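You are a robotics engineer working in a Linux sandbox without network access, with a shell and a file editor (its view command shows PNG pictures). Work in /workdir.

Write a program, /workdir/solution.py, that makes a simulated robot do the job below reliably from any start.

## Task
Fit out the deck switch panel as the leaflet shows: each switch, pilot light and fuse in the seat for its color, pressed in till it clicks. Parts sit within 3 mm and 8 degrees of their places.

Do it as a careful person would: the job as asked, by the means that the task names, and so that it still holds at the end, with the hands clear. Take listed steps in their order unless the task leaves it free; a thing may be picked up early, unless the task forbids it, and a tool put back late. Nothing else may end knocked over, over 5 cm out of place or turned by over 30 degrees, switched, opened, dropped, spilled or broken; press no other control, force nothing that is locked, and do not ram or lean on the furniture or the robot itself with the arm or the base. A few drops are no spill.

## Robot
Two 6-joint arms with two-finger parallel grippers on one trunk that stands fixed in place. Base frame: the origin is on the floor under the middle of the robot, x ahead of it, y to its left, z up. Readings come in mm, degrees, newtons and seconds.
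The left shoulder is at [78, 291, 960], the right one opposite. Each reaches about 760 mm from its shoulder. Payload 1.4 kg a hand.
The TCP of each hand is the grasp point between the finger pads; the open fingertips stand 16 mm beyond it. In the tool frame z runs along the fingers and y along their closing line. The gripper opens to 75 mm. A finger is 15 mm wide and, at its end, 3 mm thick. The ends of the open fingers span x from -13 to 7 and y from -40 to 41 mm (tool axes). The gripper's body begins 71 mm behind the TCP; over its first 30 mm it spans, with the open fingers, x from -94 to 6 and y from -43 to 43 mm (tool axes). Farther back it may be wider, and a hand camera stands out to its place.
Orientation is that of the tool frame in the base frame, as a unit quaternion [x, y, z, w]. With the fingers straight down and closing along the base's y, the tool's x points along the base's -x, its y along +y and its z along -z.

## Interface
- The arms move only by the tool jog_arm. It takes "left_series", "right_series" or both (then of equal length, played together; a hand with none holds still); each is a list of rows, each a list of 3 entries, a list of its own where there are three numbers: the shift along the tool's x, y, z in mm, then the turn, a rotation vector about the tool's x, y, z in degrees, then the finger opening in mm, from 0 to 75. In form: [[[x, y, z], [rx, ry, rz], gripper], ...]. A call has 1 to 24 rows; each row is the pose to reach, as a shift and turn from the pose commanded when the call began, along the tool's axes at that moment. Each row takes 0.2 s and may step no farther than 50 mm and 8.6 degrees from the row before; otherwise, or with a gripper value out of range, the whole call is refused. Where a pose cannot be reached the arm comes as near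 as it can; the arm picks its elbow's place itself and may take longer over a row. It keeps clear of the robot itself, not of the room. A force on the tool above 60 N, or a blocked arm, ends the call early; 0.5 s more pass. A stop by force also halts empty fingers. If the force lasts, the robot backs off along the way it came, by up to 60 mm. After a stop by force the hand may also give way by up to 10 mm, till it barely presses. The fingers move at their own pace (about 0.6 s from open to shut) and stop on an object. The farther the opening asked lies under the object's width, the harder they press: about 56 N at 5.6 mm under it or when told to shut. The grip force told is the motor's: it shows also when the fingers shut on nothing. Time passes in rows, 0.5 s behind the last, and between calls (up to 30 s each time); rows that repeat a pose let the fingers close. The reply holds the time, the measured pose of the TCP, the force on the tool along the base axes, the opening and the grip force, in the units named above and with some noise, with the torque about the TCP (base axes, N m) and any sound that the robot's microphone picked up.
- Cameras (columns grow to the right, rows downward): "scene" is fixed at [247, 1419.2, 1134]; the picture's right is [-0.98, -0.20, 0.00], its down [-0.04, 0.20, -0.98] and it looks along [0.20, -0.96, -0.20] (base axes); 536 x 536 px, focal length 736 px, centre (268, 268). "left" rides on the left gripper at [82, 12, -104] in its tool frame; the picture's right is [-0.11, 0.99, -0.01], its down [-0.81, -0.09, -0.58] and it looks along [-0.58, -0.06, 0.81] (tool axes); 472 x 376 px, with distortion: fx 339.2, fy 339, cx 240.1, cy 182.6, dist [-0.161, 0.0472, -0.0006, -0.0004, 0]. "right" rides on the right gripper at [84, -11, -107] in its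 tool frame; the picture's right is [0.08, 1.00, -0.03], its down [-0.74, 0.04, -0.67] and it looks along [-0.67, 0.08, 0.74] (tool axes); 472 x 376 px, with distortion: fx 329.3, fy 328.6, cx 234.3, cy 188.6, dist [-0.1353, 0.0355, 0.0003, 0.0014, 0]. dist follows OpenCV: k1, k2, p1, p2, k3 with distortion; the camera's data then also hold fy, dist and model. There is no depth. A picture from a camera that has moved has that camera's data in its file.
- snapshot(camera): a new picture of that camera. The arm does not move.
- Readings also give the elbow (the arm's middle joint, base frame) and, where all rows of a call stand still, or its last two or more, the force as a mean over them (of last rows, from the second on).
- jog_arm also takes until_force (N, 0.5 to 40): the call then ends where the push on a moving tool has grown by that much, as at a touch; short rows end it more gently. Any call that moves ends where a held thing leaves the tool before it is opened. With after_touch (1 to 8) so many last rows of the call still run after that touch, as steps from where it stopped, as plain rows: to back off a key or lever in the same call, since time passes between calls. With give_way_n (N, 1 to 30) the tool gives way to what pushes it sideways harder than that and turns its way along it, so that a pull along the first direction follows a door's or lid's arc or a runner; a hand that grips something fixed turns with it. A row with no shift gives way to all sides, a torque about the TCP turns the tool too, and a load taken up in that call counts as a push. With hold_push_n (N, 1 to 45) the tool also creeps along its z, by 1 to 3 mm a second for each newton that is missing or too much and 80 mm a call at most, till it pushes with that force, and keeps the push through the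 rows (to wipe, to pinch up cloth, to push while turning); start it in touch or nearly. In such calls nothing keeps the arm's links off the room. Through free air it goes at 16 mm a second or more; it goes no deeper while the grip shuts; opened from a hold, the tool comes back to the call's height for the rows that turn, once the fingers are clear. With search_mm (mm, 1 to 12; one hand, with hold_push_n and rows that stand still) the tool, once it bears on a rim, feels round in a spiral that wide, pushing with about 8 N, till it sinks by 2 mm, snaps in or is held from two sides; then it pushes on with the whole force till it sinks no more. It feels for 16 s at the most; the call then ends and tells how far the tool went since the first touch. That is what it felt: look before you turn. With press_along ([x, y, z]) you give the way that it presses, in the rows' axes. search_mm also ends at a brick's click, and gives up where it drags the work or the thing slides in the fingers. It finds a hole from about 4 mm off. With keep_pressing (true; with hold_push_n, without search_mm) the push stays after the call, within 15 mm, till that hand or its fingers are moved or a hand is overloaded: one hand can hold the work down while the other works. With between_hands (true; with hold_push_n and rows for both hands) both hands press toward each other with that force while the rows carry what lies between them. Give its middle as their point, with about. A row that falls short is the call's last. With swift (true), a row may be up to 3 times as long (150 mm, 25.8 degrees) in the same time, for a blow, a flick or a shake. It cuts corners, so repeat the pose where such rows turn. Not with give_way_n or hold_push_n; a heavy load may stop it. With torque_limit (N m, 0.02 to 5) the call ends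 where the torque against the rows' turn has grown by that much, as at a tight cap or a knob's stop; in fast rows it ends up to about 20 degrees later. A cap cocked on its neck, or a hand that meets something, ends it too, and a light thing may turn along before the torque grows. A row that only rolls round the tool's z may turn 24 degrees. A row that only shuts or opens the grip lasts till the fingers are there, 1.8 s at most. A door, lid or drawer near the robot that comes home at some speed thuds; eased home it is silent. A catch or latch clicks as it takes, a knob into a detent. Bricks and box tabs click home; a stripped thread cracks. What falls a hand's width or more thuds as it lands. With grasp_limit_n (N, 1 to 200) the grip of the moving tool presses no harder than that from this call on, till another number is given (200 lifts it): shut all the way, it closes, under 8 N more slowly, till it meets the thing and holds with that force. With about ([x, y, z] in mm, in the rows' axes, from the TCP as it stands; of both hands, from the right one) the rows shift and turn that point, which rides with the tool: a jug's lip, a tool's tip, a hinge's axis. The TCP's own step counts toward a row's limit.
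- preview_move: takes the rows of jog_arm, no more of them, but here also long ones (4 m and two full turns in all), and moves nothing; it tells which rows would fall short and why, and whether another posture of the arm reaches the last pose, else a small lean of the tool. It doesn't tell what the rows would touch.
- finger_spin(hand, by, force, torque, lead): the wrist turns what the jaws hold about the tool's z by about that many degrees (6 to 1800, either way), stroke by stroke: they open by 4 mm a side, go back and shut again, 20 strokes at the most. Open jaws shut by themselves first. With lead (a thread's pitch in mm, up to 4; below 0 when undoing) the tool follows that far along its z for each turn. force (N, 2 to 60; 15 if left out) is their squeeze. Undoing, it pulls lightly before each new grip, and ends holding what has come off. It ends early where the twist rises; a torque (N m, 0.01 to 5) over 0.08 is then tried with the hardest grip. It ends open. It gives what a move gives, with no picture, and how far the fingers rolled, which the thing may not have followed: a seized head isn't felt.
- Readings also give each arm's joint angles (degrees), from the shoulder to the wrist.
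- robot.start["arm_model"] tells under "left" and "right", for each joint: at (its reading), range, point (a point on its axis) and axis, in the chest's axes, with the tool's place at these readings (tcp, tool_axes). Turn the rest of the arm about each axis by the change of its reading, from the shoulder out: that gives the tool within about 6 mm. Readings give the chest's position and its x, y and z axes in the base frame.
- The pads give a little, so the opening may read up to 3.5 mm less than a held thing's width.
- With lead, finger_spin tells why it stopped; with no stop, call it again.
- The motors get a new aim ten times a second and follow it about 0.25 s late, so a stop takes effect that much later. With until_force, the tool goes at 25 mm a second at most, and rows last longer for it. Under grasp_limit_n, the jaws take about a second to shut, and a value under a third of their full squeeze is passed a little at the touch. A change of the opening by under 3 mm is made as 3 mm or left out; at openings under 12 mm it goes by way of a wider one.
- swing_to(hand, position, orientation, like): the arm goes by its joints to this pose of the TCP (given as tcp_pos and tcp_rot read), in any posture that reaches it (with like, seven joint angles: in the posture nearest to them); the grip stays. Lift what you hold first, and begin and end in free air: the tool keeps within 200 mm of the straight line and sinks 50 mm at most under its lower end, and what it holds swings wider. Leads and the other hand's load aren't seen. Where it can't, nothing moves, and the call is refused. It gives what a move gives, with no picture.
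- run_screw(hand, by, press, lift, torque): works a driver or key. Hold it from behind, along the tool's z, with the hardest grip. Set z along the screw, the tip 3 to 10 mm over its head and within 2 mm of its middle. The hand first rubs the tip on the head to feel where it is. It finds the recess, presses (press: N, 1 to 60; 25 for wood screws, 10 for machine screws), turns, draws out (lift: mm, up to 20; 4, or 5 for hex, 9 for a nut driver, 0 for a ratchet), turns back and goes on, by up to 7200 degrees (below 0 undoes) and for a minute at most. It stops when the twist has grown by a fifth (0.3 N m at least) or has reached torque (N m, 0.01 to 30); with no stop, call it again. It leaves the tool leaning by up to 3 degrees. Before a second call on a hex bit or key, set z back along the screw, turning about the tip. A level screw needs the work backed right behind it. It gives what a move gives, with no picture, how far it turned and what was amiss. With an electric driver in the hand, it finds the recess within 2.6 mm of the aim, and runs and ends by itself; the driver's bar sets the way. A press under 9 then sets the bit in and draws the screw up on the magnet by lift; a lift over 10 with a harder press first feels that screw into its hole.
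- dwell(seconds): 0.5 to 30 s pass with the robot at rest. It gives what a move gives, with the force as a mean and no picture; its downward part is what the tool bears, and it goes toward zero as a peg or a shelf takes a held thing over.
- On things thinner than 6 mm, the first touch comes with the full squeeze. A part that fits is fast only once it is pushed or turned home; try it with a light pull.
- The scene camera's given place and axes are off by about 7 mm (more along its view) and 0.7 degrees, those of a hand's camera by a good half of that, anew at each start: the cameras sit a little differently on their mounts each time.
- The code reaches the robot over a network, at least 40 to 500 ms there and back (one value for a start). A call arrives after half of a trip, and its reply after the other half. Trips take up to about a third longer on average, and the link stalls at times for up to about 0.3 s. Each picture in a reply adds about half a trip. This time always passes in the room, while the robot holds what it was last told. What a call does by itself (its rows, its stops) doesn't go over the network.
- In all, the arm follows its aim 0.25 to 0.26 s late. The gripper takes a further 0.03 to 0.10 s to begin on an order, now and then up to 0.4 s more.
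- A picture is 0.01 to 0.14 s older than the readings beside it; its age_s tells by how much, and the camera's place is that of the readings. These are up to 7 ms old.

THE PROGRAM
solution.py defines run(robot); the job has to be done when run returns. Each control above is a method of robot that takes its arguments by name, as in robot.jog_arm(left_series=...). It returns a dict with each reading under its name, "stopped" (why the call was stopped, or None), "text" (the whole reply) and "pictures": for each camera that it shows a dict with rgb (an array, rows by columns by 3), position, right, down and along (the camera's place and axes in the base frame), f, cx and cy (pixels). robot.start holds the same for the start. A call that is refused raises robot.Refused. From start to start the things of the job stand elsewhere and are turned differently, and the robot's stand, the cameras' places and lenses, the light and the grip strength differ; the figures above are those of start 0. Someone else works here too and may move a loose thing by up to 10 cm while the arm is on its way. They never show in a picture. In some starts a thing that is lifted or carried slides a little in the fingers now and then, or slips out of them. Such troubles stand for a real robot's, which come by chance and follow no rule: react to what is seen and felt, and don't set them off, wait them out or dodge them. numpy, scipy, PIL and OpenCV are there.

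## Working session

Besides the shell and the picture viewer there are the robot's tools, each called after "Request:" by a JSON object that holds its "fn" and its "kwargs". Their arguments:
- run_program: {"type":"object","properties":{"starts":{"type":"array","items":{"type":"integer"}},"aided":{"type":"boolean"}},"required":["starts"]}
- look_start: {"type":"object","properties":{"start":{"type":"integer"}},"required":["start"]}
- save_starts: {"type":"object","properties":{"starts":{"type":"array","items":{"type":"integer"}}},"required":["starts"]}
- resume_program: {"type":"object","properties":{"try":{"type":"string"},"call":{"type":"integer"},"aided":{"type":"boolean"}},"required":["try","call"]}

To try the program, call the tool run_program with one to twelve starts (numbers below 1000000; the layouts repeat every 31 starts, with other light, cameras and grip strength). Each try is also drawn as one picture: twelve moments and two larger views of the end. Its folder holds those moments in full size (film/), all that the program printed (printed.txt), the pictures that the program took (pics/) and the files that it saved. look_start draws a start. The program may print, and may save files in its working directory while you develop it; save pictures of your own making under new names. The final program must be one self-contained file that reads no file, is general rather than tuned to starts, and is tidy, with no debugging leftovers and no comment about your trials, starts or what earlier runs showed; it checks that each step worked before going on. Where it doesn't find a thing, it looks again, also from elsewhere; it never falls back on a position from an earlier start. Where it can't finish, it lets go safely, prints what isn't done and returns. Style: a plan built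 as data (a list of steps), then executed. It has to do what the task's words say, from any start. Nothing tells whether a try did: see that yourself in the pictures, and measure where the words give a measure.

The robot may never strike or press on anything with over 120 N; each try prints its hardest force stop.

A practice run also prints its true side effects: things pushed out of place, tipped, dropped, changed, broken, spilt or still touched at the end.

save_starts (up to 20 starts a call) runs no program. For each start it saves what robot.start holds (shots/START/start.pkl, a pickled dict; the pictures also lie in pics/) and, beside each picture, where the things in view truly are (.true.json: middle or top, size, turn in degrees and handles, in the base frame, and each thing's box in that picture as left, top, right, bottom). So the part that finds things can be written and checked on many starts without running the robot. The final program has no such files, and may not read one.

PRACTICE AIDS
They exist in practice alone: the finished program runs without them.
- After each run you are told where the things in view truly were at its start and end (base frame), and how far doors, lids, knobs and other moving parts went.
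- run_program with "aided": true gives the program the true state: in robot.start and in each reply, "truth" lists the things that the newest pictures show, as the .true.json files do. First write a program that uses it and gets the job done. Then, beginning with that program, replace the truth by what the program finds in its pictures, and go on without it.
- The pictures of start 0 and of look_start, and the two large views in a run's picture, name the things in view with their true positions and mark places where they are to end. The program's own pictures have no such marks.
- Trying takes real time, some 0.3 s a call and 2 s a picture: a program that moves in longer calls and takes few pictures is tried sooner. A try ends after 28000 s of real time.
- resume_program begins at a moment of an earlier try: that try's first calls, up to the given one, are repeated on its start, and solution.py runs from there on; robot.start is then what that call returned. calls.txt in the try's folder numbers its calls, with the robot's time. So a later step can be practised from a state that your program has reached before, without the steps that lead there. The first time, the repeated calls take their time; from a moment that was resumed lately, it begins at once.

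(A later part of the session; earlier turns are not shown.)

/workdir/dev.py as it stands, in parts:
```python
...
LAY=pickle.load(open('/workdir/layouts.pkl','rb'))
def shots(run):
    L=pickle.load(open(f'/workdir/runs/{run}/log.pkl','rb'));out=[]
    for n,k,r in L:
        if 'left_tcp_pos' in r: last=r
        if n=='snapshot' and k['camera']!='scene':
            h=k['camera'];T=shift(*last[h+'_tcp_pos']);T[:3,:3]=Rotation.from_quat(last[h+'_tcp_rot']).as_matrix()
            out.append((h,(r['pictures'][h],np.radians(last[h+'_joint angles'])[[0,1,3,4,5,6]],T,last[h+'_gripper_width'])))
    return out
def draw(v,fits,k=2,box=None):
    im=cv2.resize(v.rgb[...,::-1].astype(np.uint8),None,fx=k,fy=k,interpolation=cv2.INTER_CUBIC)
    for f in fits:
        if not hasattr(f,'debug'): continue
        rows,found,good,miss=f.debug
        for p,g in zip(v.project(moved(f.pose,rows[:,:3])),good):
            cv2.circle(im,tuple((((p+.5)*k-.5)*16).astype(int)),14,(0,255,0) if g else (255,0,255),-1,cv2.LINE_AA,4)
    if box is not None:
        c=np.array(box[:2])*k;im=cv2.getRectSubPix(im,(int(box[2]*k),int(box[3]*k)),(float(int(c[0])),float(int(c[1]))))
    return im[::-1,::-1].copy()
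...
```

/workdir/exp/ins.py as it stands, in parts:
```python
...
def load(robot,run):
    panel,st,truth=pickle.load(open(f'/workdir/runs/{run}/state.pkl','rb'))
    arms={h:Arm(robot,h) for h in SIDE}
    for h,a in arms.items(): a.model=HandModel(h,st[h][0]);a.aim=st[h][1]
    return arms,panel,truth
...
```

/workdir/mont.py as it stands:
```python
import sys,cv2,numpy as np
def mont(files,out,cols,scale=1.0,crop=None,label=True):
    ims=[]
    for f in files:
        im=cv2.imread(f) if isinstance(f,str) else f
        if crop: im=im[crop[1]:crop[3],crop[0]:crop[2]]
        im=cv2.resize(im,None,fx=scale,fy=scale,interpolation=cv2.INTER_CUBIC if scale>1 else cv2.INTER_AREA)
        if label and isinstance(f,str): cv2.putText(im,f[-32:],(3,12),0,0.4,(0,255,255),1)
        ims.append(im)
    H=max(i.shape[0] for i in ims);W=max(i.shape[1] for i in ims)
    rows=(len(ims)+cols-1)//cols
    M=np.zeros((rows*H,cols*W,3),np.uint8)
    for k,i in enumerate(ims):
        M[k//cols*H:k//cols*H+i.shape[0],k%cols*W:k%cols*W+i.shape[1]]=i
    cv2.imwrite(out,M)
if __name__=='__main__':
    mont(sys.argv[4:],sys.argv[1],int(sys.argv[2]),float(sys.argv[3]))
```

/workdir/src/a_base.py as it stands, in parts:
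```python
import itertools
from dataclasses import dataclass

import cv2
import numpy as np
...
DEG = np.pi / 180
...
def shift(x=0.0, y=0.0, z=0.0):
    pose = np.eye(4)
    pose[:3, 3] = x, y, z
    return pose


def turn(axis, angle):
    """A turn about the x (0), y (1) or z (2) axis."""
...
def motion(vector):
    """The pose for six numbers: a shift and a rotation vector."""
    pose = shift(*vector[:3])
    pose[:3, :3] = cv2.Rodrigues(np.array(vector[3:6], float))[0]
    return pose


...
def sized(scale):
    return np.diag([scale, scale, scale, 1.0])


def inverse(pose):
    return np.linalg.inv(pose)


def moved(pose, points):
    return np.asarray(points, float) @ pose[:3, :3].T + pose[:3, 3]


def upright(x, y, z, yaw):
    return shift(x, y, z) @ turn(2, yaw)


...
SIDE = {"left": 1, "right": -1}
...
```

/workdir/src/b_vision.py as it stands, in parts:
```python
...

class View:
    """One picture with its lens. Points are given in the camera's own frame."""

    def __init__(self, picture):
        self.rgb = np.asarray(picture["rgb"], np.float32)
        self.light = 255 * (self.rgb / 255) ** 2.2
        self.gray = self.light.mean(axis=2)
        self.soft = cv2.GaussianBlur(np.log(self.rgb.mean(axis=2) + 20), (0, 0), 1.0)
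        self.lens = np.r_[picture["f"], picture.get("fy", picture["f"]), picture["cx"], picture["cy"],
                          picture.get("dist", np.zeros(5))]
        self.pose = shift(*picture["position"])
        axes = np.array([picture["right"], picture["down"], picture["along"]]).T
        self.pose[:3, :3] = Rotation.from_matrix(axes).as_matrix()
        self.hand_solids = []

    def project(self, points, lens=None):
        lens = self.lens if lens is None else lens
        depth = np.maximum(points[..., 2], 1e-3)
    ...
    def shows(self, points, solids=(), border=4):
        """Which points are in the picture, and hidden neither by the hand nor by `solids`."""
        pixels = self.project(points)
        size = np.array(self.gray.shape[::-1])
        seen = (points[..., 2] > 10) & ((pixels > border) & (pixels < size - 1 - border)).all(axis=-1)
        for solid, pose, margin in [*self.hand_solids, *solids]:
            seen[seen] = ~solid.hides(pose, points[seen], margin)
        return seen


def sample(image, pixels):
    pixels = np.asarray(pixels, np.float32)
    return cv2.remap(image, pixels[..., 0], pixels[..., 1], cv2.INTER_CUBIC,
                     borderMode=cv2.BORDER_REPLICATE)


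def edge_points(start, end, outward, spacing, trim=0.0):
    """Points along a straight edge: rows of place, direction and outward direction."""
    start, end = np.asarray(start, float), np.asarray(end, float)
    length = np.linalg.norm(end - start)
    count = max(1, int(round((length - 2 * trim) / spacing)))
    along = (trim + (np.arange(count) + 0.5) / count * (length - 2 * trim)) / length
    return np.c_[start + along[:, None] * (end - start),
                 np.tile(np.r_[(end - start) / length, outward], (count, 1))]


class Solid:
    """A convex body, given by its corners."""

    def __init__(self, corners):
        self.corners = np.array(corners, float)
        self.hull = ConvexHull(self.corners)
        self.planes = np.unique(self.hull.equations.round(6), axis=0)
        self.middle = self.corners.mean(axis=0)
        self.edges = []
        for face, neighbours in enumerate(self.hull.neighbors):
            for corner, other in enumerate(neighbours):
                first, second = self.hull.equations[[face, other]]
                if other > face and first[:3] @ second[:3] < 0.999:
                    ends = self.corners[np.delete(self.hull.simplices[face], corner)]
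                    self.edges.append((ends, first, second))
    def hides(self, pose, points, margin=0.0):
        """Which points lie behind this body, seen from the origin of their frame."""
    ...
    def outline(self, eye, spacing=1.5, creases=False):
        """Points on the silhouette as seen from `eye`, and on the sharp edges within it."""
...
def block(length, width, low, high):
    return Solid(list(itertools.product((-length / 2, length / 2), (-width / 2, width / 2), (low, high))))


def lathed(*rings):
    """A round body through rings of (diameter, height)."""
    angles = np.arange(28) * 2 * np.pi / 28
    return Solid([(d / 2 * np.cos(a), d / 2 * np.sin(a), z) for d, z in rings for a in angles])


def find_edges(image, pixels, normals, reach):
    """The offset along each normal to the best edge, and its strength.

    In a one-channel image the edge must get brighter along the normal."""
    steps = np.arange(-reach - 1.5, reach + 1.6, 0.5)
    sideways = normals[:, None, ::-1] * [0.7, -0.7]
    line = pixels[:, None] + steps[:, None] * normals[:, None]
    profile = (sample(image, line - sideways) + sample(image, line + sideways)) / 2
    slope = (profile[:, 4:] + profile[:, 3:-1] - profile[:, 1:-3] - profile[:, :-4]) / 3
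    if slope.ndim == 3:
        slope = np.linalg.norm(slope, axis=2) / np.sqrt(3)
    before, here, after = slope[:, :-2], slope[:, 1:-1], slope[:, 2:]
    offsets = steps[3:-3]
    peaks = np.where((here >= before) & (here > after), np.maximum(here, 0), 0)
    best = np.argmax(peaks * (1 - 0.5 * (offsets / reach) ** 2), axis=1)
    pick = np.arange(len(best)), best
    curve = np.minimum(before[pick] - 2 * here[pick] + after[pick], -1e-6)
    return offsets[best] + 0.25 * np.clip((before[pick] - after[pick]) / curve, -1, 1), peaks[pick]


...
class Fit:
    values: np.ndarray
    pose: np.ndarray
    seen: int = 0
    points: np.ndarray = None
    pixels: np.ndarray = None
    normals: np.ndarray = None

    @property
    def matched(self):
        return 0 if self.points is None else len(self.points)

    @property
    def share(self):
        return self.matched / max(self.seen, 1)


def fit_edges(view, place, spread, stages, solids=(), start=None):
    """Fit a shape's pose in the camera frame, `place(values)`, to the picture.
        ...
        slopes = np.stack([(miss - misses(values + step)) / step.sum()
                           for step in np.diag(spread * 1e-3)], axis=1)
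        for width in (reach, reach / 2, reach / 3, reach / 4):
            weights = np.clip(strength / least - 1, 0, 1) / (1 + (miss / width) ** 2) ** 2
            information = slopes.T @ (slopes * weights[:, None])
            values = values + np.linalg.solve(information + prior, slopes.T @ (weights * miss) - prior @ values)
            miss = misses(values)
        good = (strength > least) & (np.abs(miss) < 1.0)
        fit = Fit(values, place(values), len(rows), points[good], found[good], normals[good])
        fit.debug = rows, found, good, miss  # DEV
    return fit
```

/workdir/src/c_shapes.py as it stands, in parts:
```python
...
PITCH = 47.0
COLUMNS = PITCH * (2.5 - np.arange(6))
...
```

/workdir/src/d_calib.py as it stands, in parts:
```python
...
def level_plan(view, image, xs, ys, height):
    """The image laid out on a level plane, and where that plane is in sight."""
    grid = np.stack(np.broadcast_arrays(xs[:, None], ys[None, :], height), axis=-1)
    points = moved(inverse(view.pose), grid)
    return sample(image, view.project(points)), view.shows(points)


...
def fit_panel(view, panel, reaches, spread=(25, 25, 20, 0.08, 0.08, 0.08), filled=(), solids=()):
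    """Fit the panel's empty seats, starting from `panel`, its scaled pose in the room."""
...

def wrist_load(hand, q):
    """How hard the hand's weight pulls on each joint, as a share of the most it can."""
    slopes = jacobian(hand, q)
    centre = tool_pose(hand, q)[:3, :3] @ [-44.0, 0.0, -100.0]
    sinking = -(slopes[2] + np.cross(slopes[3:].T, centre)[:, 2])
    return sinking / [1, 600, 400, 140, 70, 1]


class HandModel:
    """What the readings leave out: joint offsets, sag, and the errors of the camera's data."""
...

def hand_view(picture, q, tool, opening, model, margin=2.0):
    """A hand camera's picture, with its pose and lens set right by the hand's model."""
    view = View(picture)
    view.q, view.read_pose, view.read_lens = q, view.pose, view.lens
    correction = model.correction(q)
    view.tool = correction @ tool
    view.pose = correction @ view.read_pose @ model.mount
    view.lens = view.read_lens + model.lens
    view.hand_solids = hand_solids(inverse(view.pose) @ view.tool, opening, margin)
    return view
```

View /workdir/v/a.png

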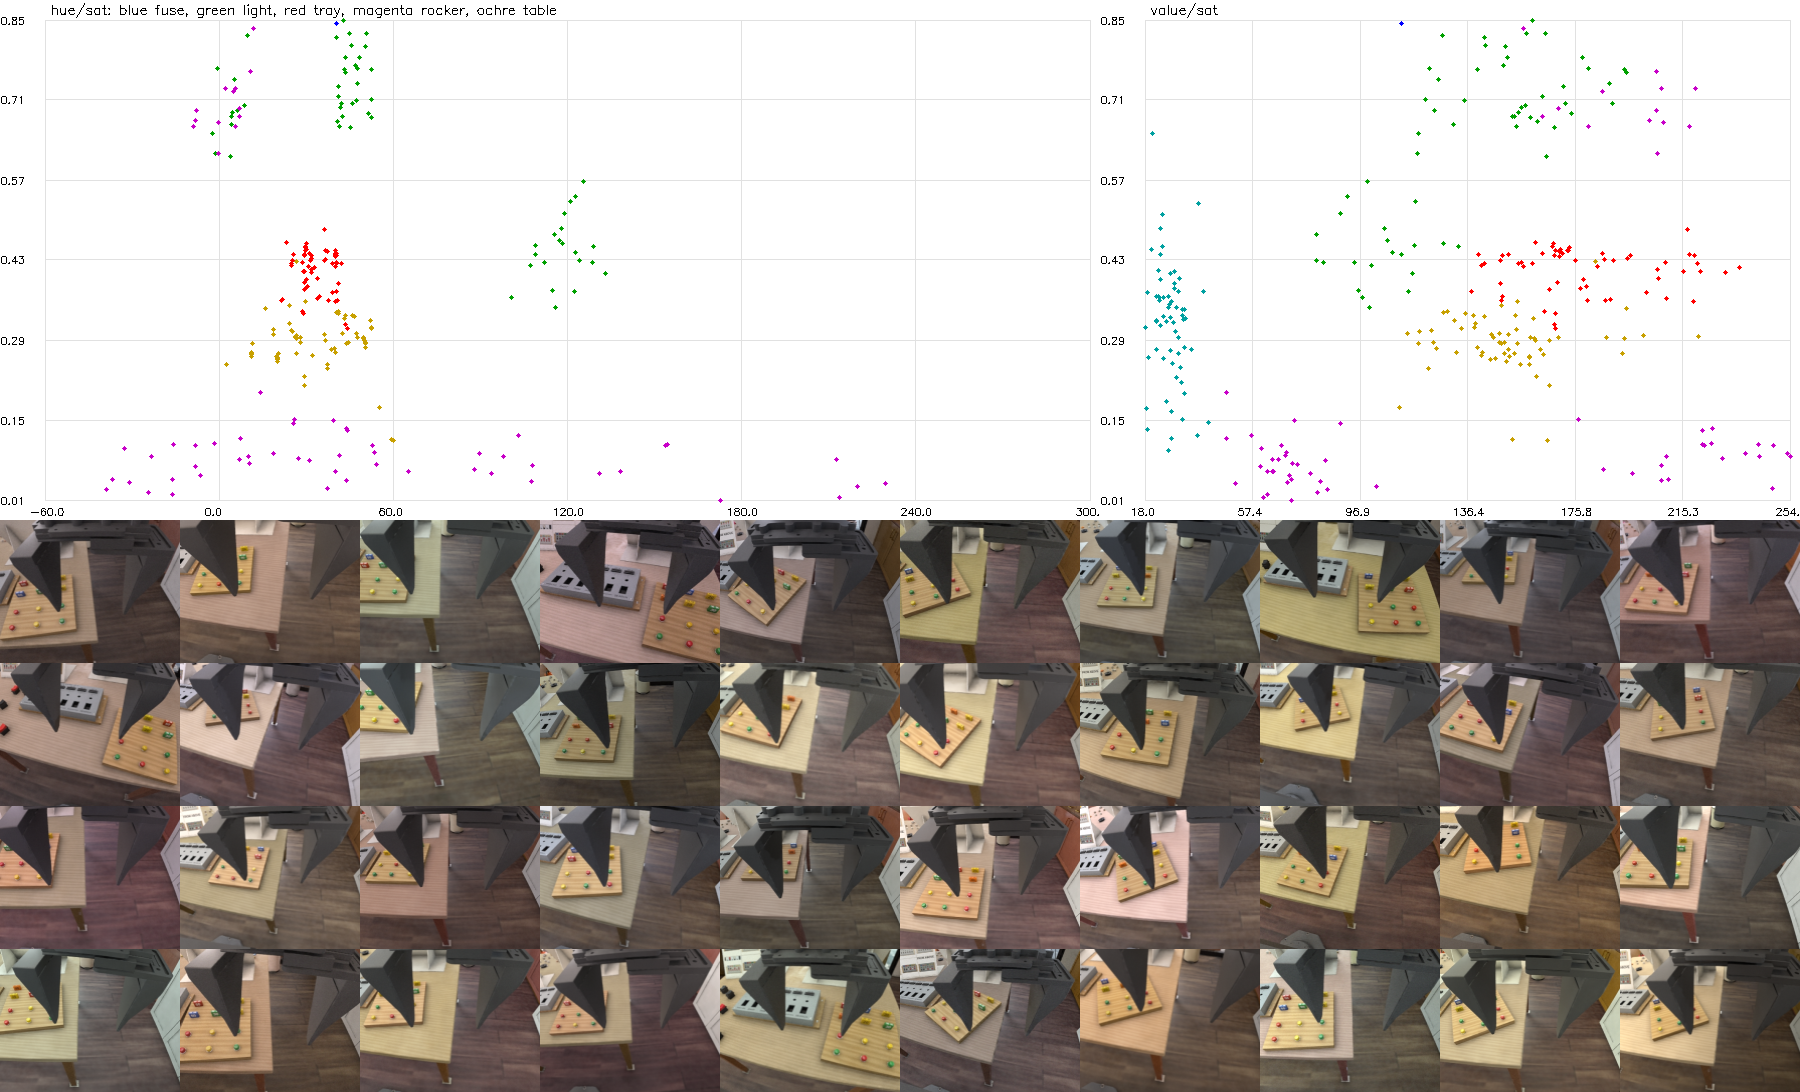

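```bash
cd /workdir && python - <<'E'
s=open('src/b_vision.py').read()
s=s.replace('''class View:
    """One picture with its lens. Points are given in the camera's own frame."""

    def __init__(self, picture):
        self.rgb = np.asarray(picture["rgb"], np.float32)
''','''# hue, how far it may stray, and the least saturation
PAINTS = {"red": (1, 20, 0.5), "orange": (25, 15, 0.6), "yellow": (47, 17, 0.6),
          "green": (132, 50, 0.28), "blue": (220, 35, 0.35)}


def hue_gap(first, second):
    return np.abs((first - second + 180) % 360 - 180)


def hue_of(rgb):
    return cv2.cvtColor(np.float32([[rgb]]), cv2.COLOR_RGB2HSV)[0, 0, 0]


class View:
    """One picture with its lens. Points are given in the camera's own frame."""

    def __init__(self, picture, cast=1.0):
        self.rgb = np.float32(picture["rgb"] / cast)
''')
s=s.replace('''        self.hand_solids = []

''','''        self.hand_solids = []
        self.masks = {}

''',1)
s=s.replace('''        return seen

''','''        return seen

    def cover(self, solid, pose, corner, size):
        """The pixels that a body covers, in a window of the picture."""
        points = moved(pose, solid.corners)
        image = np.zeros(size[::-1], np.uint8)
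        hull = cv2.convexHull(np.int32(16 * (self.project(points) - corner)))
        return cv2.fillConvexPoly(image, hull, 1, shift=4)

    @cached_property
    def clear(self):
        """The pixels that the hand leaves free."""
        rows, columns = self.gray.shape
        grid = np.stack(np.meshgrid(np.arange(1.5, columns, 4), np.arange(1.5, rows, 4)), axis=-1)
        free = self.shows(400 * self.rays(grid), border=0).reshape(grid.shape[:2])
        return np.float32(cv2.resize(np.float32(free), (columns, rows)) > 0.5)

    @cached_property
    def hsv(self):
        return cv2.split(cv2.cvtColor(cv2.GaussianBlur(self.rgb, (0, 0), 0.8), cv2.COLOR_RGB2HSV))

    def mask(self, colour):
        if colour not in self.masks:
            hue, saturation, value = self.hsv
            if colour == "black":
                mask = (value < 0.62 * np.percentile(value[self.clear > 0], 70)) & (saturation * value < 30)
            else:
                middle, stray, least = PAINTS[colour]
                mask = (hue_gap(hue, middle) < stray) & (saturation > least) & (saturation * value > 22)
            self.masks[colour] = self.clear * cv2.morphologyEx(np.uint8(mask), cv2.MORPH_CLOSE, np.ones((5, 5)))
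        return self.masks[colour]

''',1)
s=s.replace('''    normals: np.ndarray = None

''','''    normals: np.ndarray = None
    doubt: np.ndarray = None

''')
s=s.replace('''points[good], found[good], normals[good])
''','''points[good], found[good], normals[good],
                  inverse(information + prior))
''')
open('src/b_vision.py','w').write(s)
s=open('src/a_base.py').read()
s=s.replace('from dataclasses import dataclass\n','from dataclasses import dataclass\nfrom functools import cached_property\n')
open('src/a_base.py','w').write(s)
s=open('src/d_calib.py').read()
s=s.replace('model, margin=2.0):','model, margin=2.0, cast=1.0):').replace('View(picture)','View(picture, cast)')
s=s.replace('''def wrist_load(''','''def panel_tint(view, fit):
    """The colour of the panel's face between the pilot light seats, at a mean of 1."""
    points = moved(fit.pose, list(itertools.product(range(-20, 21, 4), COLUMNS[1:] + PITCH / 2, [0])))
    colour = np.median(sample(view.rgb, view.project(points[view.shows(points)])[None])[0], axis=0)
    return colour / colour.mean()


def wrist_load(''')
open('src/d_calib.py','w').write(s)
E
cat > src/f_parts.py <<'E'
# ---------------------------------------------------------------------------
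# The parts, and finding them in pictures
# ---------------------------------------------------------------------------

@dataclass(eq=False)
class Kind:
    """A kind of part. Its z points out of the seat; its origin is where it bears on the seat."""
    name: str
    bodies: list
    foot: float
    top: float
    yaws: range

    def layers(self, colour, eye):
        """Its bodies with their colours, the farthest from `eye` first."""
        order = sorted(self.bodies, key=lambda body: -abs(eye[2] - np.clip(
            eye[2], body[0].corners[:, 2].min(), body[0].corners[:, 2].max())))
        return [(solid, colour if finish == "paint" else finish) for solid, finish in order]


def rocker_half(sign):
    return Solid([(sign * x, y, z) for y in (-9.6, 9.6) for x, z in ((0, 2.3), (0, 10.0), (15.6, 2.3), (15.2, 14.0))])


KINDS = {kind.name: kind for kind in (
    Kind("fuse", [(block(9.08, 28.94, 0, 21.6), "paint")], -12.5, 21.6, range(0, 180, 12)),
    Kind("light", [(lathed((14.4, 2.5), (14.0, 11.5), (11.5, 14)), "paint"), (lathed((16.8, 0), (16.8, 2.5)), "metal")],
         -13.9, 14.0, range(1)),
    Kind("switch", [(block(32.4, 20.5, -18.7, 0), "black"), (block(36.76, 24.84, 0, 2.3), "black"),
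                    (rocker_half(1), "paint"), (rocker_half(-1), "paint")], -18.7, 14.0, range(0, 180, 12)))}


def part_outline(kind, colour, eye):
    """The edges of a part that show against something of another colour."""
    layers = kind.layers(colour, eye)
    from_eye = shift(*-eye)
    edges = [np.zeros((0, 9))]
    for solid, finish in layers:
        if finish == "metal":
            continue
        rows = solid.outline(eye)
        for other, other_finish in layers:
            if other is not solid:
                rays = rows[:, :3] - eye
                lost = (other.hides(from_eye, 3 * rays, 0.2) if other_finish == finish
                        else other.hides(from_eye, rays, -0.1))
                rows = rows[~lost]
        edges.append(rows)
    return np.vstack(edges)


def match_patches(view, kind, colour, pose, reach):
    """How well a part's patches of colour cover the picture's (0 to 1), and at which shift in pixels."""
    middle = moved(pose, [0, 0, (kind.foot + kind.top) / 2])
    half = int(27 * np.linalg.norm(pose[:3, 0]) * view.lens[0] / max(middle[2], 40)) + 4
    centre = np.round(view.project(middle))
    patches, whole = {}, 0
    for solid, finish in kind.layers(colour, inverse(pose)[:3, 3]):
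        cover = view.cover(solid, pose, centre - half, (2 * half + 1,) * 2)
        patches = {name: patch * (1 - cover) for name, patch in patches.items()}
        patches[finish] = patches.get(finish, 0) + cover
        whole = whole | cover
    around = cv2.dilate(whole, np.ones((half // 6 * 2 + 1,) * 2))

    def overlap(image, patch):
        corner = centre - half - reach
        window = cv2.warpAffine(image, np.c_[np.eye(2), -corner], (2 * (half + reach) + 1,) * 2)
        return cv2.matchTemplate(window, np.float32(patch), cv2.TM_CCORR)

    common = either = area = 1e-6
    for finish, patch in patches.items():
        if finish not in ("metal", "white"):
            both = overlap(view.mask(finish), patch)
            common, area = common + both, area + patch.sum()
            either = either + overlap(view.clear, patch) + overlap(view.mask(finish), around) - both
    scores = common / np.maximum(either, 0.7 * area + 1)
    row, column = np.unravel_index(scores.argmax(), scores.shape)
    return scores[row, column], np.array([column, row]) - reach


def slid(view, pose, point, pixels, normal):
    """A pose in the camera's frame, slid across `normal` so that its `point` moves by `pixels`."""
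    start = moved(pose, point)
    ray = view.rays(view.project(start) + pixels)[0]
    return shift(*(ray * (start @ normal) / (ray @ normal) - start)) @ pose


def spot(view, kind, colour, height, scale, xs, ys):
    """Upright parts of a kind and colour on a level: a list of (score, pose)."""
    lift = 0.5 * kind.top if kind.name != "switch" else 0.3 * kind.foot
    plan, seen = level_plan(view, view.mask("black" if kind.name == "switch" else colour), xs, ys, height + lift * scale)
    plan, cell = np.float32(plan * seen), xs[1] - xs[0]
    blobs = cv2.GaussianBlur(plan, (0, 0), 8 / cell) - cv2.GaussianBlur(plan, (0, 0), 24 / cell)
    peaks = np.argwhere((blobs > 0.15) & (blobs == cv2.dilate(blobs, np.ones((7, 7)))))
    back = inverse(view.pose)
    found = []
    for i, j in peaks:
        poses = [back @ upright(xs[i], ys[j], height, yaw * DEG) @ sized(scale) for yaw in kind.yaws]
        reach = int(12 * view.lens[0] / poses[0][2, 3]) + 1
        matches = [match_patches(view, kind, colour, pose, reach) for pose in poses]
        best = int(np.argmax([score for score, _ in matches]))
        pose = slid(view, poses[best], [0, 0, lift], matches[best][1], back[:3, 2])
        found.append((match_patches(view, kind, colour, pose, 1)[0], view.pose @ pose @ sized(1 / scale)))
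    return found


def fit_part(view, kind, colour, pose, scale, doubt, reaches=(4, 2.5, 2)):
    """Fit a part's edges, from a pose in the camera's frame whose covariance in its own axes is `doubt`."""
    root = np.linalg.cholesky(doubt)
    stages = [(lambda eye: part_outline(kind, colour, eye), view.light, reach, 2.0) for reach in reaches]
    fit = fit_edges(view, lambda values: pose @ motion(root @ values) @ sized(scale), np.ones(6), stages)
    if fit.doubt is not None:
        fit.doubt = root @ fit.doubt @ root.T
    return fit


E
cat > t14.py <<'E'
exec(open('dev.py').read())
CAL=pickle.load(open('cal.pkl','rb'));OUT=[];ims=[]
for s in (3,5,9,14):
    S=shots(f'006_start{s}');vals,panel=CAL[s];L=LAY[s];sc=panel[4];zt=panel[2]-41*sc
    for h in SIDE:
        A=[a for hh,a in S if hh==h];m=HandModel(h,vals[h]);T=[]
        for a in A[4:25]:
            v=hand_view(*a,m);T.append(panel_tint(v,fit_panel(v,upright(*panel[:4])@sized(sc),(4,2))))
        cast=np.median(T,0);print(s,h,cast,np.std(T,0));cast=cast/[.975,1,1.025]
        for i,a in enumerate(A[25:]):
            v=hand_view(*a,m,2,cast);t=time.time();F=[];o=[]
            for kn,cols,z in ((('switch',('black','white','red'),18.7),) if h=='left' else (('fuse',PAINTS,18.3),('light',('red','green','yellow'),18.3))):
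                for c in cols:
                    for score,X in spot(v,KINDS[kn],c,zt+z*sc,sc,np.arange(280,740,3.),np.arange(100,600,3.)*1 if h=='left' else np.arange(-500,-50,3.)):
                        if score>.5: o.append((score,kn,c,X))
            o.sort(key=lambda x:-x[0]);keep=[]
            for x in o:
                if all(np.linalg.norm(x[3][:2,3]-k[3][:2,3])>20 for k in keep): keep.append(x)
            txt=''
            for score,kn,c,X in keep:
                f=fit_part(v,KINDS[kn],c,inverse(v.pose)@X,sc,np.diag([4,4,3,.005,.005,.15 if kn!='light' else .001])**2);F.append(f)
                W=v.pose@f.pose;tr=L[kn[0].upper()][:,:2];d=np.linalg.norm(tr-W[:2,3],axis=1)
                txt+=' %s%s%.2f/%.2f%s'%(kn[0],c[:3],score,f.share,'' if d.min()<25 else '!!')
                if d.min()<25 and f.share>.7: OUT.append((s,h,25+i,kn,c,W@sized(1/sc),tr[d.argmin()],cast))
            if i<3: print('  ',i,'%.1fs'%(time.time()-t),txt)
            if i in(1,3): ims.append(draw(v,F,1))
pickle.dump(OUT,open('parts.pkl','wb'));mont(ims,'v/a.png',4)
E
python t14.py
```

```text
3 left [0.91 1.05 1.04] [0. 0. 0.]
   0 1.6s  sbla0.90/1.00 swhi0.84/0.97 sbla0.75/0.39!! sred0.73/0.83 sbla0.71/0.29!! sbla0.70/0.32!! sbla0.66/0.38!! swhi0.62/0.32!! sbla0.61/0.47!! swhi0.59/0.37!! sbla0.58/0.47!! swhi0.50/0.82
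   1 2.1s  sbla0.90/1.00 sbla0.88/1.00 sbla0.83/0.60!! sred0.82/0.95 swhi0.73/0.51!! sbla0.71/0.28!! sred0.71/0.84 sbla0.66/0.33!! swhi0.64/0.14!! swhi0.62/0.53!! sbla0.61/0.27!! swhi0.59/0.33!! sbla0.57/0.26!! swhi0.57/0.24!! sbla0.56/0.35!! swhi0.55/0.93 swhi0.52/0.31!!
   2 1.9s  sbla0.96/1.00 sbla0.89/0.97 swhi0.86/0.97 sred0.77/0.79 sbla0.76/0.43!! sbla0.67/0.20!! swhi0.66/0.30!! swhi0.64/0.66!! swhi0.63/0.30!! sbla0.61/0.30!! swhi0.61/0.10!! sbla0.57/0.35!! swhi0.55/0.40!! swhi0.55/0.29!! swhi0.54/0.28!! swhi0.52/0.42!!
3 right [1.   0.96 1.04] [0. 0. 0.]
   0 0.5s  lyel0.87/0.93 fyel0.81/0.90 lgre0.80/1.00 lyel0.80/0.95 lgre0.79/0.79!! lred0.79/0.88 fora0.78/0.87 lred0.70/0.86 fred0.64/0.65
   1 0.5s  lyel0.94/0.96 fyel0.85/0.91 lyel0.84/0.89 fora0.77/0.86 lred0.68/0.95 fgre0.65/0.84 lred0.61/1.00!!
   2 0.7s  fyel0.76/0.71 fyel0.75/0.77 fred0.70/0.72 fred0.70/0.06!! fgre0.66/0.92 lred0.52/0.05!!
5 left [0.99 0.99 1.02] [0. 0. 0.]
   0 1.4s  sbla0.93/1.00 sbla0.93/1.00 sbla0.84/0.76!! swhi0.81/0.93 swhi0.74/0.82 sbla0.73/0.56!! sbla0.72/0.55!! sbla0.71/0.38!! swhi0.65/0.45!! swhi0.64/0.65!! swhi0.64/0.34!! swhi0.57/0.62!!
   1 1.6s  sred0.87/0.91 sbla0.84/0.47!! swhi0.81/0.92 swhi0.77/0.53!! sbla0.76/0.43!! swhi0.74/0.87 swhi0.74/0.66!! sbla0.73/0.38!! sbla0.68/0.32!! sbla0.65/0.27!! swhi0.61/0.52!! swhi0.58/0.19!! swhi0.52/0.16!! swhi0.52/0.20!!
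   2 1.5s  swhi0.87/0.97 sred0.83/0.92 swhi0.83/0.98 swhi0.79/0.89 swhi0.74/0.43!! sbla0.74/0.51!! sbla0.66/0.24!! sbla0.66/0.20!! swhi0.64/0.30!! swhi0.64/0.45!! swhi0.61/0.32!! swhi0.55/0.39!! swhi0.55/0.28!!
5 right [0.99 1.02 0.98] [0. 0. 0.]
   0 0.5s  lred0.88/0.77 lgre0.84/0.97 lred0.84/0.84 lyel0.81/0.91 fyel0.78/0.64 lgre0.78/0.86 fyel0.77/0.97 fora0.76/0.82 lred0.64/0.66!! lgre0.57/0.55!!
   1 0.5s  lyel0.81/0.84 lred0.79/0.98 lred0.78/0.63!! lgre0.78/0.93 fyel0.77/0.73 fora0.75/0.83 fyel0.69/0.76 fgre0.57/0.73
   2 0.4s  fora0.77/0.64 fyel0.73/0.73 fred0.64/0.64 fgre0.56/0.91
9 left [0.96 1.08 0.96] [0. 0. 0.]
   0 1.4s  sbla0.95/1.00 sbla0.87/0.92 swhi0.82/0.94 swhi0.75/0.89 swhi0.74/0.59!! swhi0.73/0.97 sbla0.65/0.28!! swhi0.62/0.37!! swhi0.60/0.31!! swhi0.58/0.33!!
   1 1.5s  sbla0.93/0.87 sred0.81/0.92 sred0.78/0.88 swhi0.75/0.63!! swhi0.71/0.95 swhi0.68/0.36!! swhi0.62/0.58!! swhi0.62/0.29!!
   2 1.6s  sbla0.88/0.97 swhi0.86/0.89 swhi0.82/0.90 swhi0.74/0.98 swhi0.68/0.59!! swhi0.67/0.45!! swhi0.65/0.59!! swhi0.62/0.30!! swhi0.62/0.57!! swhi0.60/0.43!! swhi0.59/0.32!!
9 right [0.98 0.97 1.05] [0. 0. 0.]
   0 0.5s  lyel0.89/0.78 lgre0.85/0.93 lred0.82/0.91 lred0.82/0.90 lgre0.81/1.00 fyel0.80/0.65 fora0.74/0.60 lyel0.68/0.82 fyel0.67/0.64
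   1 0.5s  lgre0.86/0.89 lred0.83/0.93 fyel0.82/0.86 lyel0.80/0.89 fora0.78/0.00!! fyel0.77/0.78 fora0.75/0.83 fred0.60/0.87
   2 0.7s  fora0.75/0.83 fyel0.71/0.77 fyel0.71/0.72 fora0.66/0.00!! fred0.63/0.92 fora0.62/0.24!! fgre0.54/0.60 fblu0.51/0.61
14 left [1.01 0.97 1.02] [0. 0. 0.]
   0 1.8s  sbla0.94/0.99 sred0.82/0.93 swhi0.79/0.92 sbla0.73/0.51!! swhi0.67/0.99 sred0.66/0.45 swhi0.65/0.61!! swhi0.61/0.37!! swhi0.59/0.46!! swhi0.58/0.43!! sbla0.57/0.39 sbla0.53/0.28!! sbla0.52/0.47!! sbla0.51/0.40!!
   1 1.3s  sbla0.93/0.91!! swhi0.74/0.44!! sred0.72/0.84 swhi0.72/0.68!! swhi0.72/0.62!! swhi0.61/0.36!! swhi0.56/0.67 sbla0.55/0.36!! swhi0.53/0.43
   2 2.1s  sbla0.90/0.99 swhi0.85/0.81 swhi0.78/0.51!! swhi0.75/0.68!! swhi0.75/0.85 swhi0.74/0.56!! swhi0.65/0.51!! swhi0.64/0.35!! swhi0.57/0.27!! swhi0.57/0.18!! sbla0.56/0.25!! sbla0.55/0.28!! sbla0.55/0.31!! swhi0.54/0.41!! swhi0.54/0.39!! sbla0.50/0.27!!
14 right [0.99 1.03 0.97] [0. 0. 0.]
   0 0.5s  lred0.88/0.86 lred0.84/0.84 lgre0.78/0.72 lgre0.75/0.93 fyel0.72/0.78
   1 0.5s  lred0.87/0.80 fyel0.81/0.66 lgre0.80/0.80 lyel0.78/0.79!! fora0.75/0.18!! lyel0.54/0.82
   2 0.7s  fyel0.74/0.65 fora0.72/0.64 fyel0.69/0.64!! fora0.67/0.33!! fora0.60/0.17!! fora0.51/0.01!!
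```

View /workdir/v/a.png

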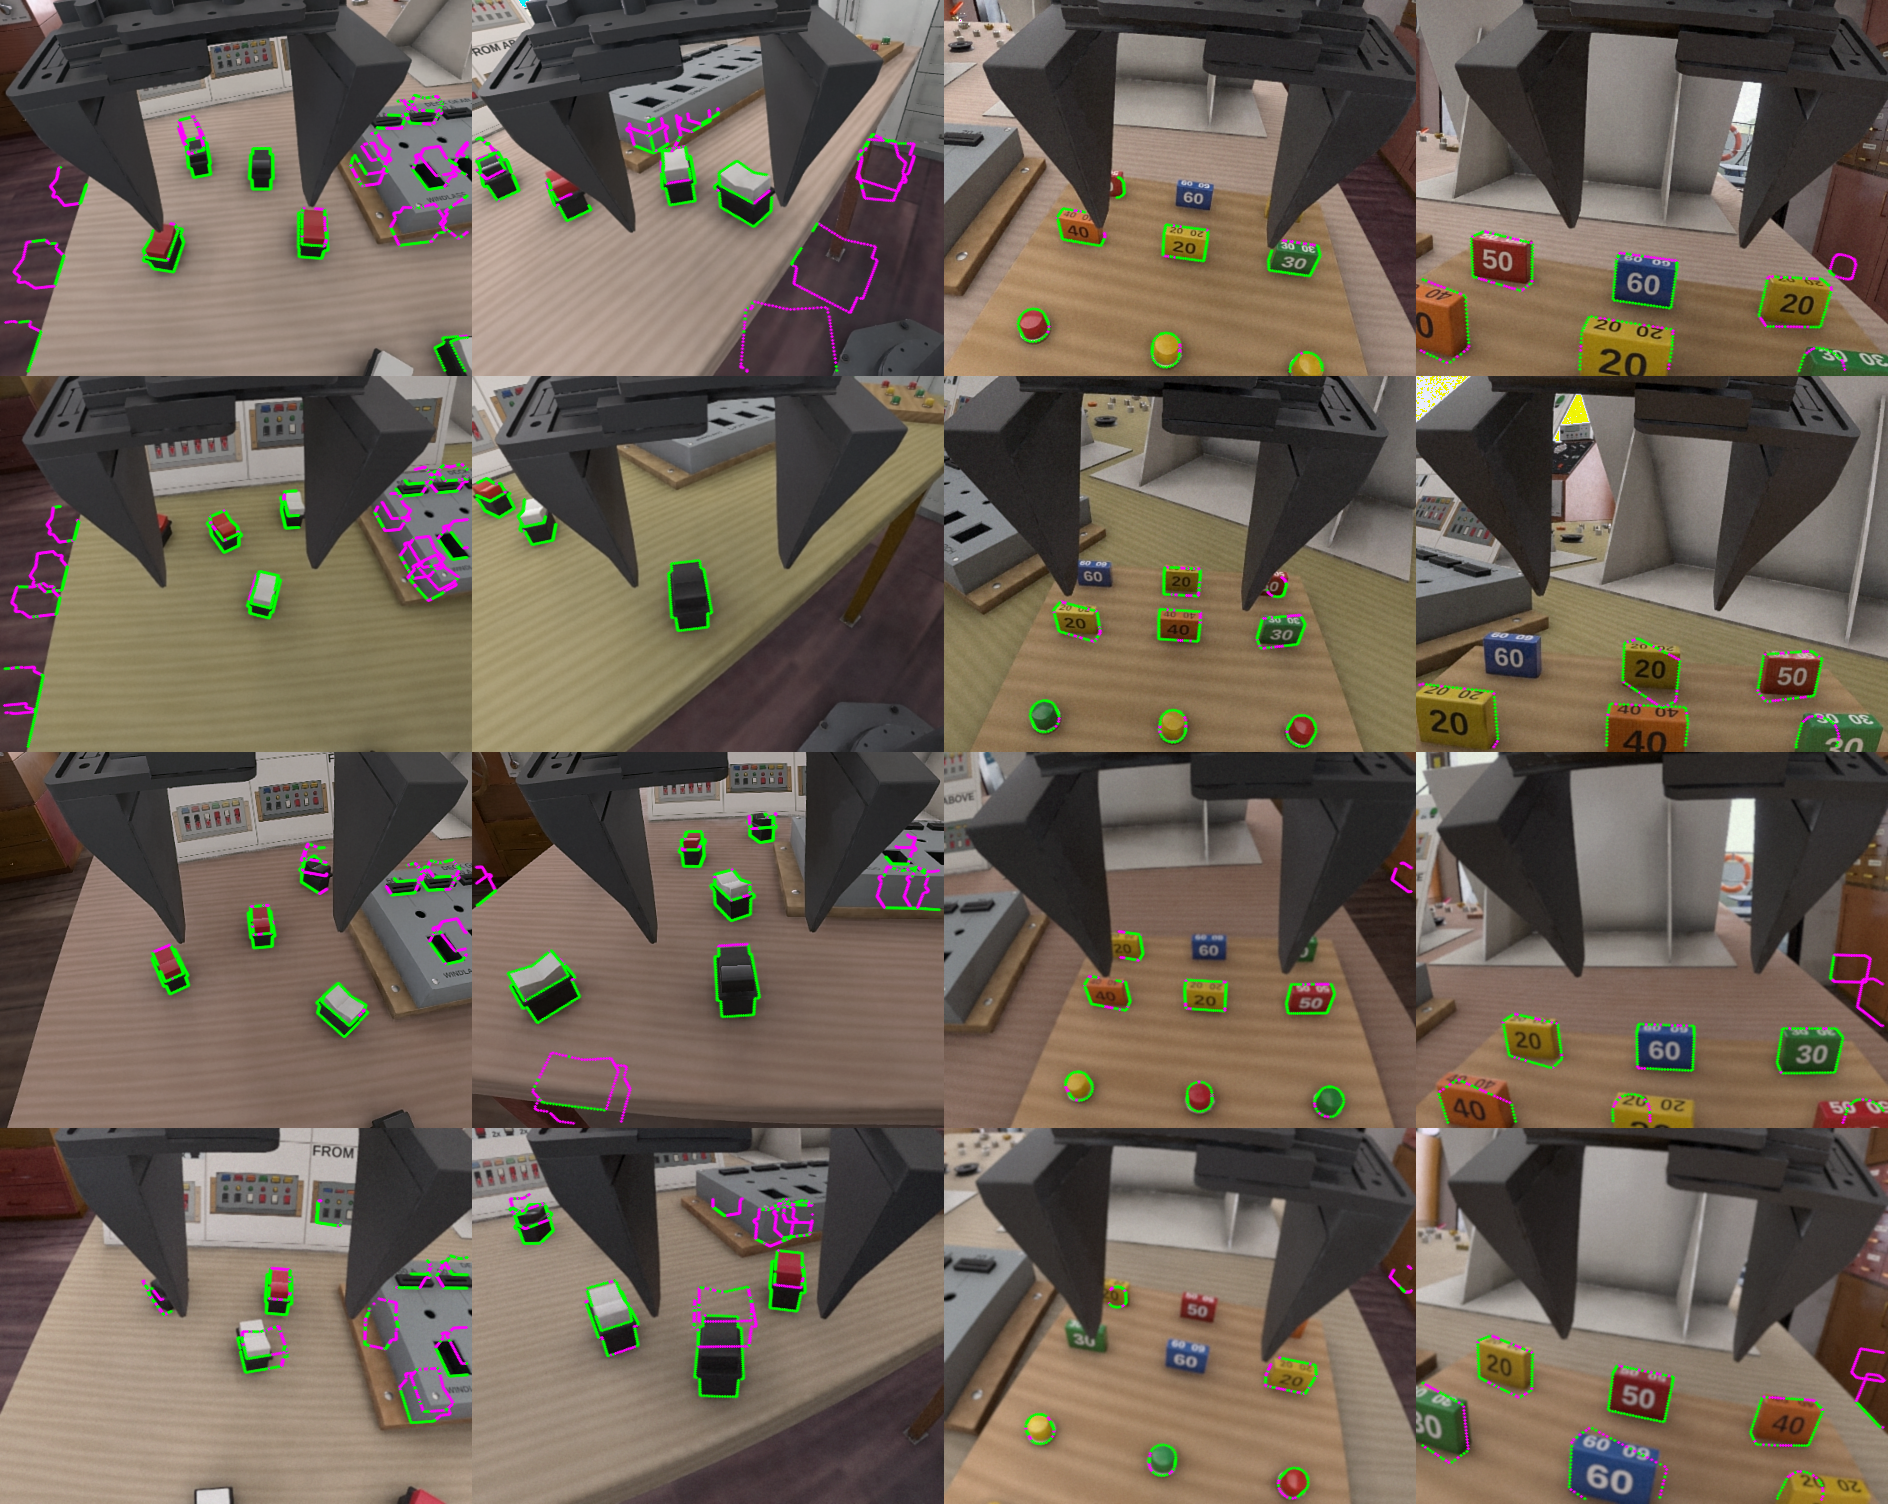

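```bash
cd /workdir && python - <<'E'
s=open('src/b_vision.py').read()
s=s.replace('''    sideways = normals[:, None, ::-1] * [0.7, -0.7]
''','''    sideways = normals[:, None, ::-1] * [1, -1]
''')
s=s.replace('''(sample(image, line - sideways) + sample(image, line + sideways)) / 2''','''sum(sample(image, line + side * sideways) for side in (-1, 0, 1)) / 3''')
s=s.replace('''        slope = np.linalg.norm(slope, axis=2) / np.sqrt(3)''','''        slope = np.linalg.norm(slope / np.sqrt(profile.mean(axis=1, keepdims=True).clip(0) + 2), axis=2)''')
s=s.replace('''            self.masks[colour] = self.clear * cv2.morphologyEx(np.uint8(mask), cv2.MORPH_CLOSE, np.ones((5, 5)))''','''            brush = cv2.getStructuringElement(cv2.MORPH_ELLIPSE, (5, 5) if colour == "black" else (15, 15))
            self.masks[colour] = self.clear * cv2.morphologyEx(np.uint8(mask), cv2.MORPH_CLOSE, brush)''')
s=s.replace('"green": (132, 50, 0.28), "blue": (220, 35, 0.35)','"green": (132, 50, 0.25), "blue": (220, 35, 0.28)')
open('src/b_vision.py','w').write(s)
s=open('src/f_parts.py').read()
s=s.replace('view.light, reach, 2.0)','view.light, reach, 0.5)')
s=s.replace('''(half // 6 * 2 + 1,) * 2))
''','''(half // 6 * 2 + 1,) * 2)) - patches.pop("plain", 0)
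    patches.pop("white", None)
''')
s=s.replace('''        if finish not in ("metal", "white"):
            both = overlap(view.mask(finish), patch)
            common, area = common + both, area + patch.sum()
            either = either + overlap(view.clear, patch) + overlap(view.mask(finish), around) - both
''','''        both = overlap(view.mask(finish), patch)
        common, area = common + both, area + patch.sum()
        either = either + overlap(view.clear, patch) + overlap(view.mask(finish), around) - both
''').replace('"metal"','"plain"')
s=s.replace('''[(block(9.08, 28.94, 0, 21.6), "paint")]''','''[(block(9.08, 28.94, 0, 21.5), "paint"), (block(9.08, 28.94, 21.5, 21.55), "plain")]''')
open('src/f_parts.py','w').write(s)
s=open('dev.py').read().replace("v.rgb[...,::-1].astype","v.rgb[...,::-1].clip(0,255).astype");open('dev.py','w').write(s)
s=open('t14.py').read()
s=s.replace("f=fit_part(v,KINDS[kn],c,inverse(v.pose)@X,sc,np.diag([4,4,3,.005,.005,.15 if kn!='light' else .001])**2);","f=max((fit_part(v,KINDS[kn],c,inverse(v.pose)@X@turn(2,w*DEG),sc,np.diag([4,4,3,.005,.005,.15 if kn!='light' else .001])**2) for w in((0,-15,15) if kn=='fuse' else(0,))),key=lambda f:f.share);").replace("if i<3: print","if i<3 and h=='right': print")
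open('t14.py','w').write(s)
E
python t14.py | cut -c1-220
cat > t15.py <<'E'
exec(open('dev.py').read())
CAL=pickle.load(open('cal.pkl','rb'));OUT=pickle.load(open('parts.pkl','rb'));V={}
for s in(3,5,9,14):
    S=shots(f'006_start{s}')
    for o in OUT:
        if o[0]==s and o[:3] not in V: V[o[:3]]=hand_view(*[a for hh,a in S if hh==o[1]][o[2]],HandModel(o[1],CAL[s][0][o[1]]),2,o[7])
def mk(kn,p):
    if kn=='switch':
        Lb,Wb,Hb,t,Lr,Wr,Hm,Lt,H,Wf=p
        half=lambda sg:Solid([(sg*x,y,z) for y in(-Wr/2,Wr/2) for x,z in((0,t),(0,Hm),(Lr/2,t),(Lt/2,H-Hb))])
        return Kind(kn,[(block(Lb,Wb,-Hb,0),'black'),(block(36.76,Wf,0,t),'black'),(half(1),'paint'),(half(-1),'paint')],-Hb,H-Hb,0)
    if kn=='fuse': return Kind(kn,[(block(p[0],p[1],0,p[2]),'paint')],-12.5,p[2],0)
    return Kind(kn,[(lathed((p[0],p[1]),(p[2],p[3]),(p[4],14)),'paint'),(lathed((16.8,0),(16.8,p[1])),'plain')],-14,14,0)
def shapefit(kn,p,sig,I,mk=mk):
  p=np.array(p,float);p0=p.copy();sig=np.array(sig)*np.ones(len(p))
  for it in range(4):
    K=mk(kn,p);Ks=[mk(kn,p+e*1e-3) for e in np.eye(len(p))];A=np.diag(sig**-2.);b=A@(p0-p);sh=[];dz=[]
    for v,c,X,sc,sp in I:
        f=fit_part(v,K,c,X,sc,np.diag(sp)**2);sh.append(f.share);dz.append(f.values[2]*sp[2])
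        if f.share<.7: continue
        eye=inverse(f.pose)[:3,3];r0=part_outline(K,c,eye)[:,:3];idx=np.linalg.norm(f.points[:,None]-r0,axis=2).argmin(1)
        res=lambda P,pts:((f.pixels-v.project(moved(P,pts)))*f.normals).sum(1)
        m=res(f.pose,f.points);Jp=[]
        for k in Ks:
            r=part_outline(k,c,eye)[:,:3];j=np.linalg.norm(r0[idx][:,None]-r,axis=2).argmin(1);d=r[j]-r0[idx];d[np.linalg.norm(d,axis=1)>.01]=0
            Jp.append((m-res(f.pose,f.points+d))*1e3)
        Jp=np.array(Jp).T;Jx=np.array([(m-res(f.pose@motion(e*1e-3),f.points))*1e3 for e in np.diag(sp)]).T
        W=inverse(np.eye(len(m))*.25+Jx@Jx.T);m=m+Jx@f.values
        A=A+Jp.T@W@Jp;b=b+Jp.T@W@m
    p=p+np.linalg.solve(A,b)
  print(kn,len(I),p,'+-',np.sqrt(np.diag(inverse(A))),'share %.2f'%np.mean(sh),'dz',np.mean(dz).round(2));return p
if __name__=='__main__':
  for kn,p,sig in(('switch',[32.4,20.5,18.7,2.3,31.2,19.2,10,30.4,32.72,24.84],[2]*8+[.1,.1]),('fuse',[9.08,28.94,21.5],[.3,.02,2]),('light',[14.4,2.5,14,11.5,11.5],1)):
    I=[(V[o[:3]],o[4],inverse(V[o[:3]].pose)@o[5],CAL[o[0]][1][4],[6,6,3,.008,.008,.1 if kn!='light' else .001]) for o in OUT if o[3]==kn]
    shapefit(kn,p,sig,I)
    for s in(3,5,9,14):
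        O=[o for o in OUT if o[3]==kn and o[0]==s];d=np.array([o[5][:3,3]-[*o[6],LAY[s]['zt']+18.5*CAL[s][1][4]] for o in O]);print('  ',s,np.median(d,0),d.std(0))
E
python t15.py
```

```text
3 left [0.91 1.05 1.04] [0. 0. 0.]
3 right [1.   0.96 1.04] [0. 0. 0.]
   0 0.6s  fred0.92/0.88 fora0.92/0.91 fyel0.91/0.92 lred0.90/0.93 fgre0.90/0.94 lyel0.88/0.95 fblu0.85/0.91 lred0.82/0.89 lgre0.80/1.00 lyel0.80/0.86 fred0.58/0.62
   1 0.6s  lyel0.94/0.96 fyel0.93/0.95 fora0.93/0.90 fgre0.88/0.82 fblu0.88/0.92 lyel0.86/0.91 lred0.85/0.95 fred0.77/0.55 fred0.67/0.82
   2 0.9s  fgre0.92/0.94 fyel0.90/0.92 fred0.90/0.83 fyel0.89/0.91 fblu0.84/0.73 fred0.67/0.42!! lred0.57/0.20!! lred0.54/0.43!!
5 left [0.99 0.99 1.02] [0. 0. 0.]
5 right [0.99 1.02 0.98] [0. 0. 0.]
   0 0.6s  fyel0.92/1.00 fred0.89/0.86 lred0.88/0.77 fyel0.88/0.91 fora0.87/0.86 fgre0.86/0.67 lgre0.85/0.90 lred0.85/0.84 lyel0.81/1.00 lgre0.78/0.91
   1 0.6s  fora0.90/0.94 fyel0.90/0.99 fyel0.88/0.87 lred0.85/0.93 fgre0.84/0.68 lred0.84/0.75!! lyel0.83/0.89 lgre0.79/0.95
   2 0.4s  fgre0.87/0.95 fora0.83/0.67 fred0.82/0.74 fyel0.82/0.69
9 left [0.96 1.08 0.96] [0. 0. 0.]
9 right [0.98 0.97 1.05] [0. 0. 0.]
   0 0.6s  fora0.96/0.86 fyel0.95/0.90 lyel0.90/0.70 fyel0.90/0.76 fblu0.89/0.95 lgre0.86/0.89 lred0.84/0.82 lgre0.83/1.00 lred0.83/1.00 fyel0.75/0.42!!
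   1 0.6s  fred0.96/0.88 fyel0.94/0.96 fora0.90/0.86 fblu0.87/0.69 lgre0.87/0.89 fyel0.87/0.78 lred0.84/0.95 lyel0.80/0.89 fora0.74/0.21!!
   2 0.8s  fred0.95/0.95 fyel0.89/0.81 fora0.89/0.84 fyel0.89/0.81 fgre0.88/0.95 fblu0.78/0.78 fora0.63/0.53!! fora0.59/0.29!! fred0.56/0.68
14 left [1.01 0.97 1.02] [0. 0. 0.]
14 right [0.99 1.03 0.97] [0. 0. 0.]
   0 0.6s  fgre0.95/0.92 fred0.93/0.92 lred0.91/0.75 fblu0.87/0.92 fyel0.85/0.97 lred0.85/0.80 lgre0.81/0.72 fyel0.80/0.46!! lgre0.77/0.88 fyel0.73/0.49!!
   1 0.6s  fred0.92/0.91 fblu0.89/0.87 fyel0.89/0.81 fyel0.87/0.68 lred0.87/0.82 lgre0.82/0.60!! lgre0.81/0.80 fyel0.77/0.36!! fora0.73/0.49!!
   2 0.8s  fyel0.91/0.83 fyel0.86/0.65 fora0.86/0.99 fblu0.74/0.92 fora0.64/0.50!! fred0.57/0.72 fora0.57/0.19!! fora0.54/0.24!!
switch 90 [31.84 20.1  18.32  3.63 30.06 19.45 11.1  30.34 32.46 24.89] +- [0.06 0.03 0.05 0.05 0.07 0.03 0.07 0.06 0.05 0.03] share 0.96 dz -1.8
   3 [-6.96  6.5  -2.84] [2.65 1.45 1.48]
   5 [-11.99  16.52  -0.11] [3.09 3.95 1.45]
   9 [12.41 -1.76 -5.58] [2.47 1.57 1.24]
   14 [ 3.38 -4.01 -2.45] [2.23 2.1  1.3 ]
fuse 94 [ 8.38 28.91 21.33] +- [0.04 0.02 0.03] share 0.91 dz -0.46
   3 [ 0.57  2.26 -3.92] [2.8  4.71 1.75]
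   5 [ 2.58 12.4  -2.53] [4.   3.26 1.99]
   9 [ 5.38 -8.3  -6.06] [2.31 1.49 1.39]
   14 [-1.99 -8.56 -4.66] [2.48 2.17 1.59]
light 63 [14.04  4.18 14.31 10.84 11.8 ] +- [0.05 0.07 0.05 0.09 0.08] share 0.94 dz -0.27
   3 [-2.79  1.16 -1.56] [2.6  1.4  1.01]
   5 [1.86 8.75 0.66] [2.24 3.12 0.89]
   9 [ 4.42 -7.13 -3.2 ] [2.57 2.6  0.87]
   14 [-3.24 -8.23 -1.69] [1.71 1.32 0.82]
```

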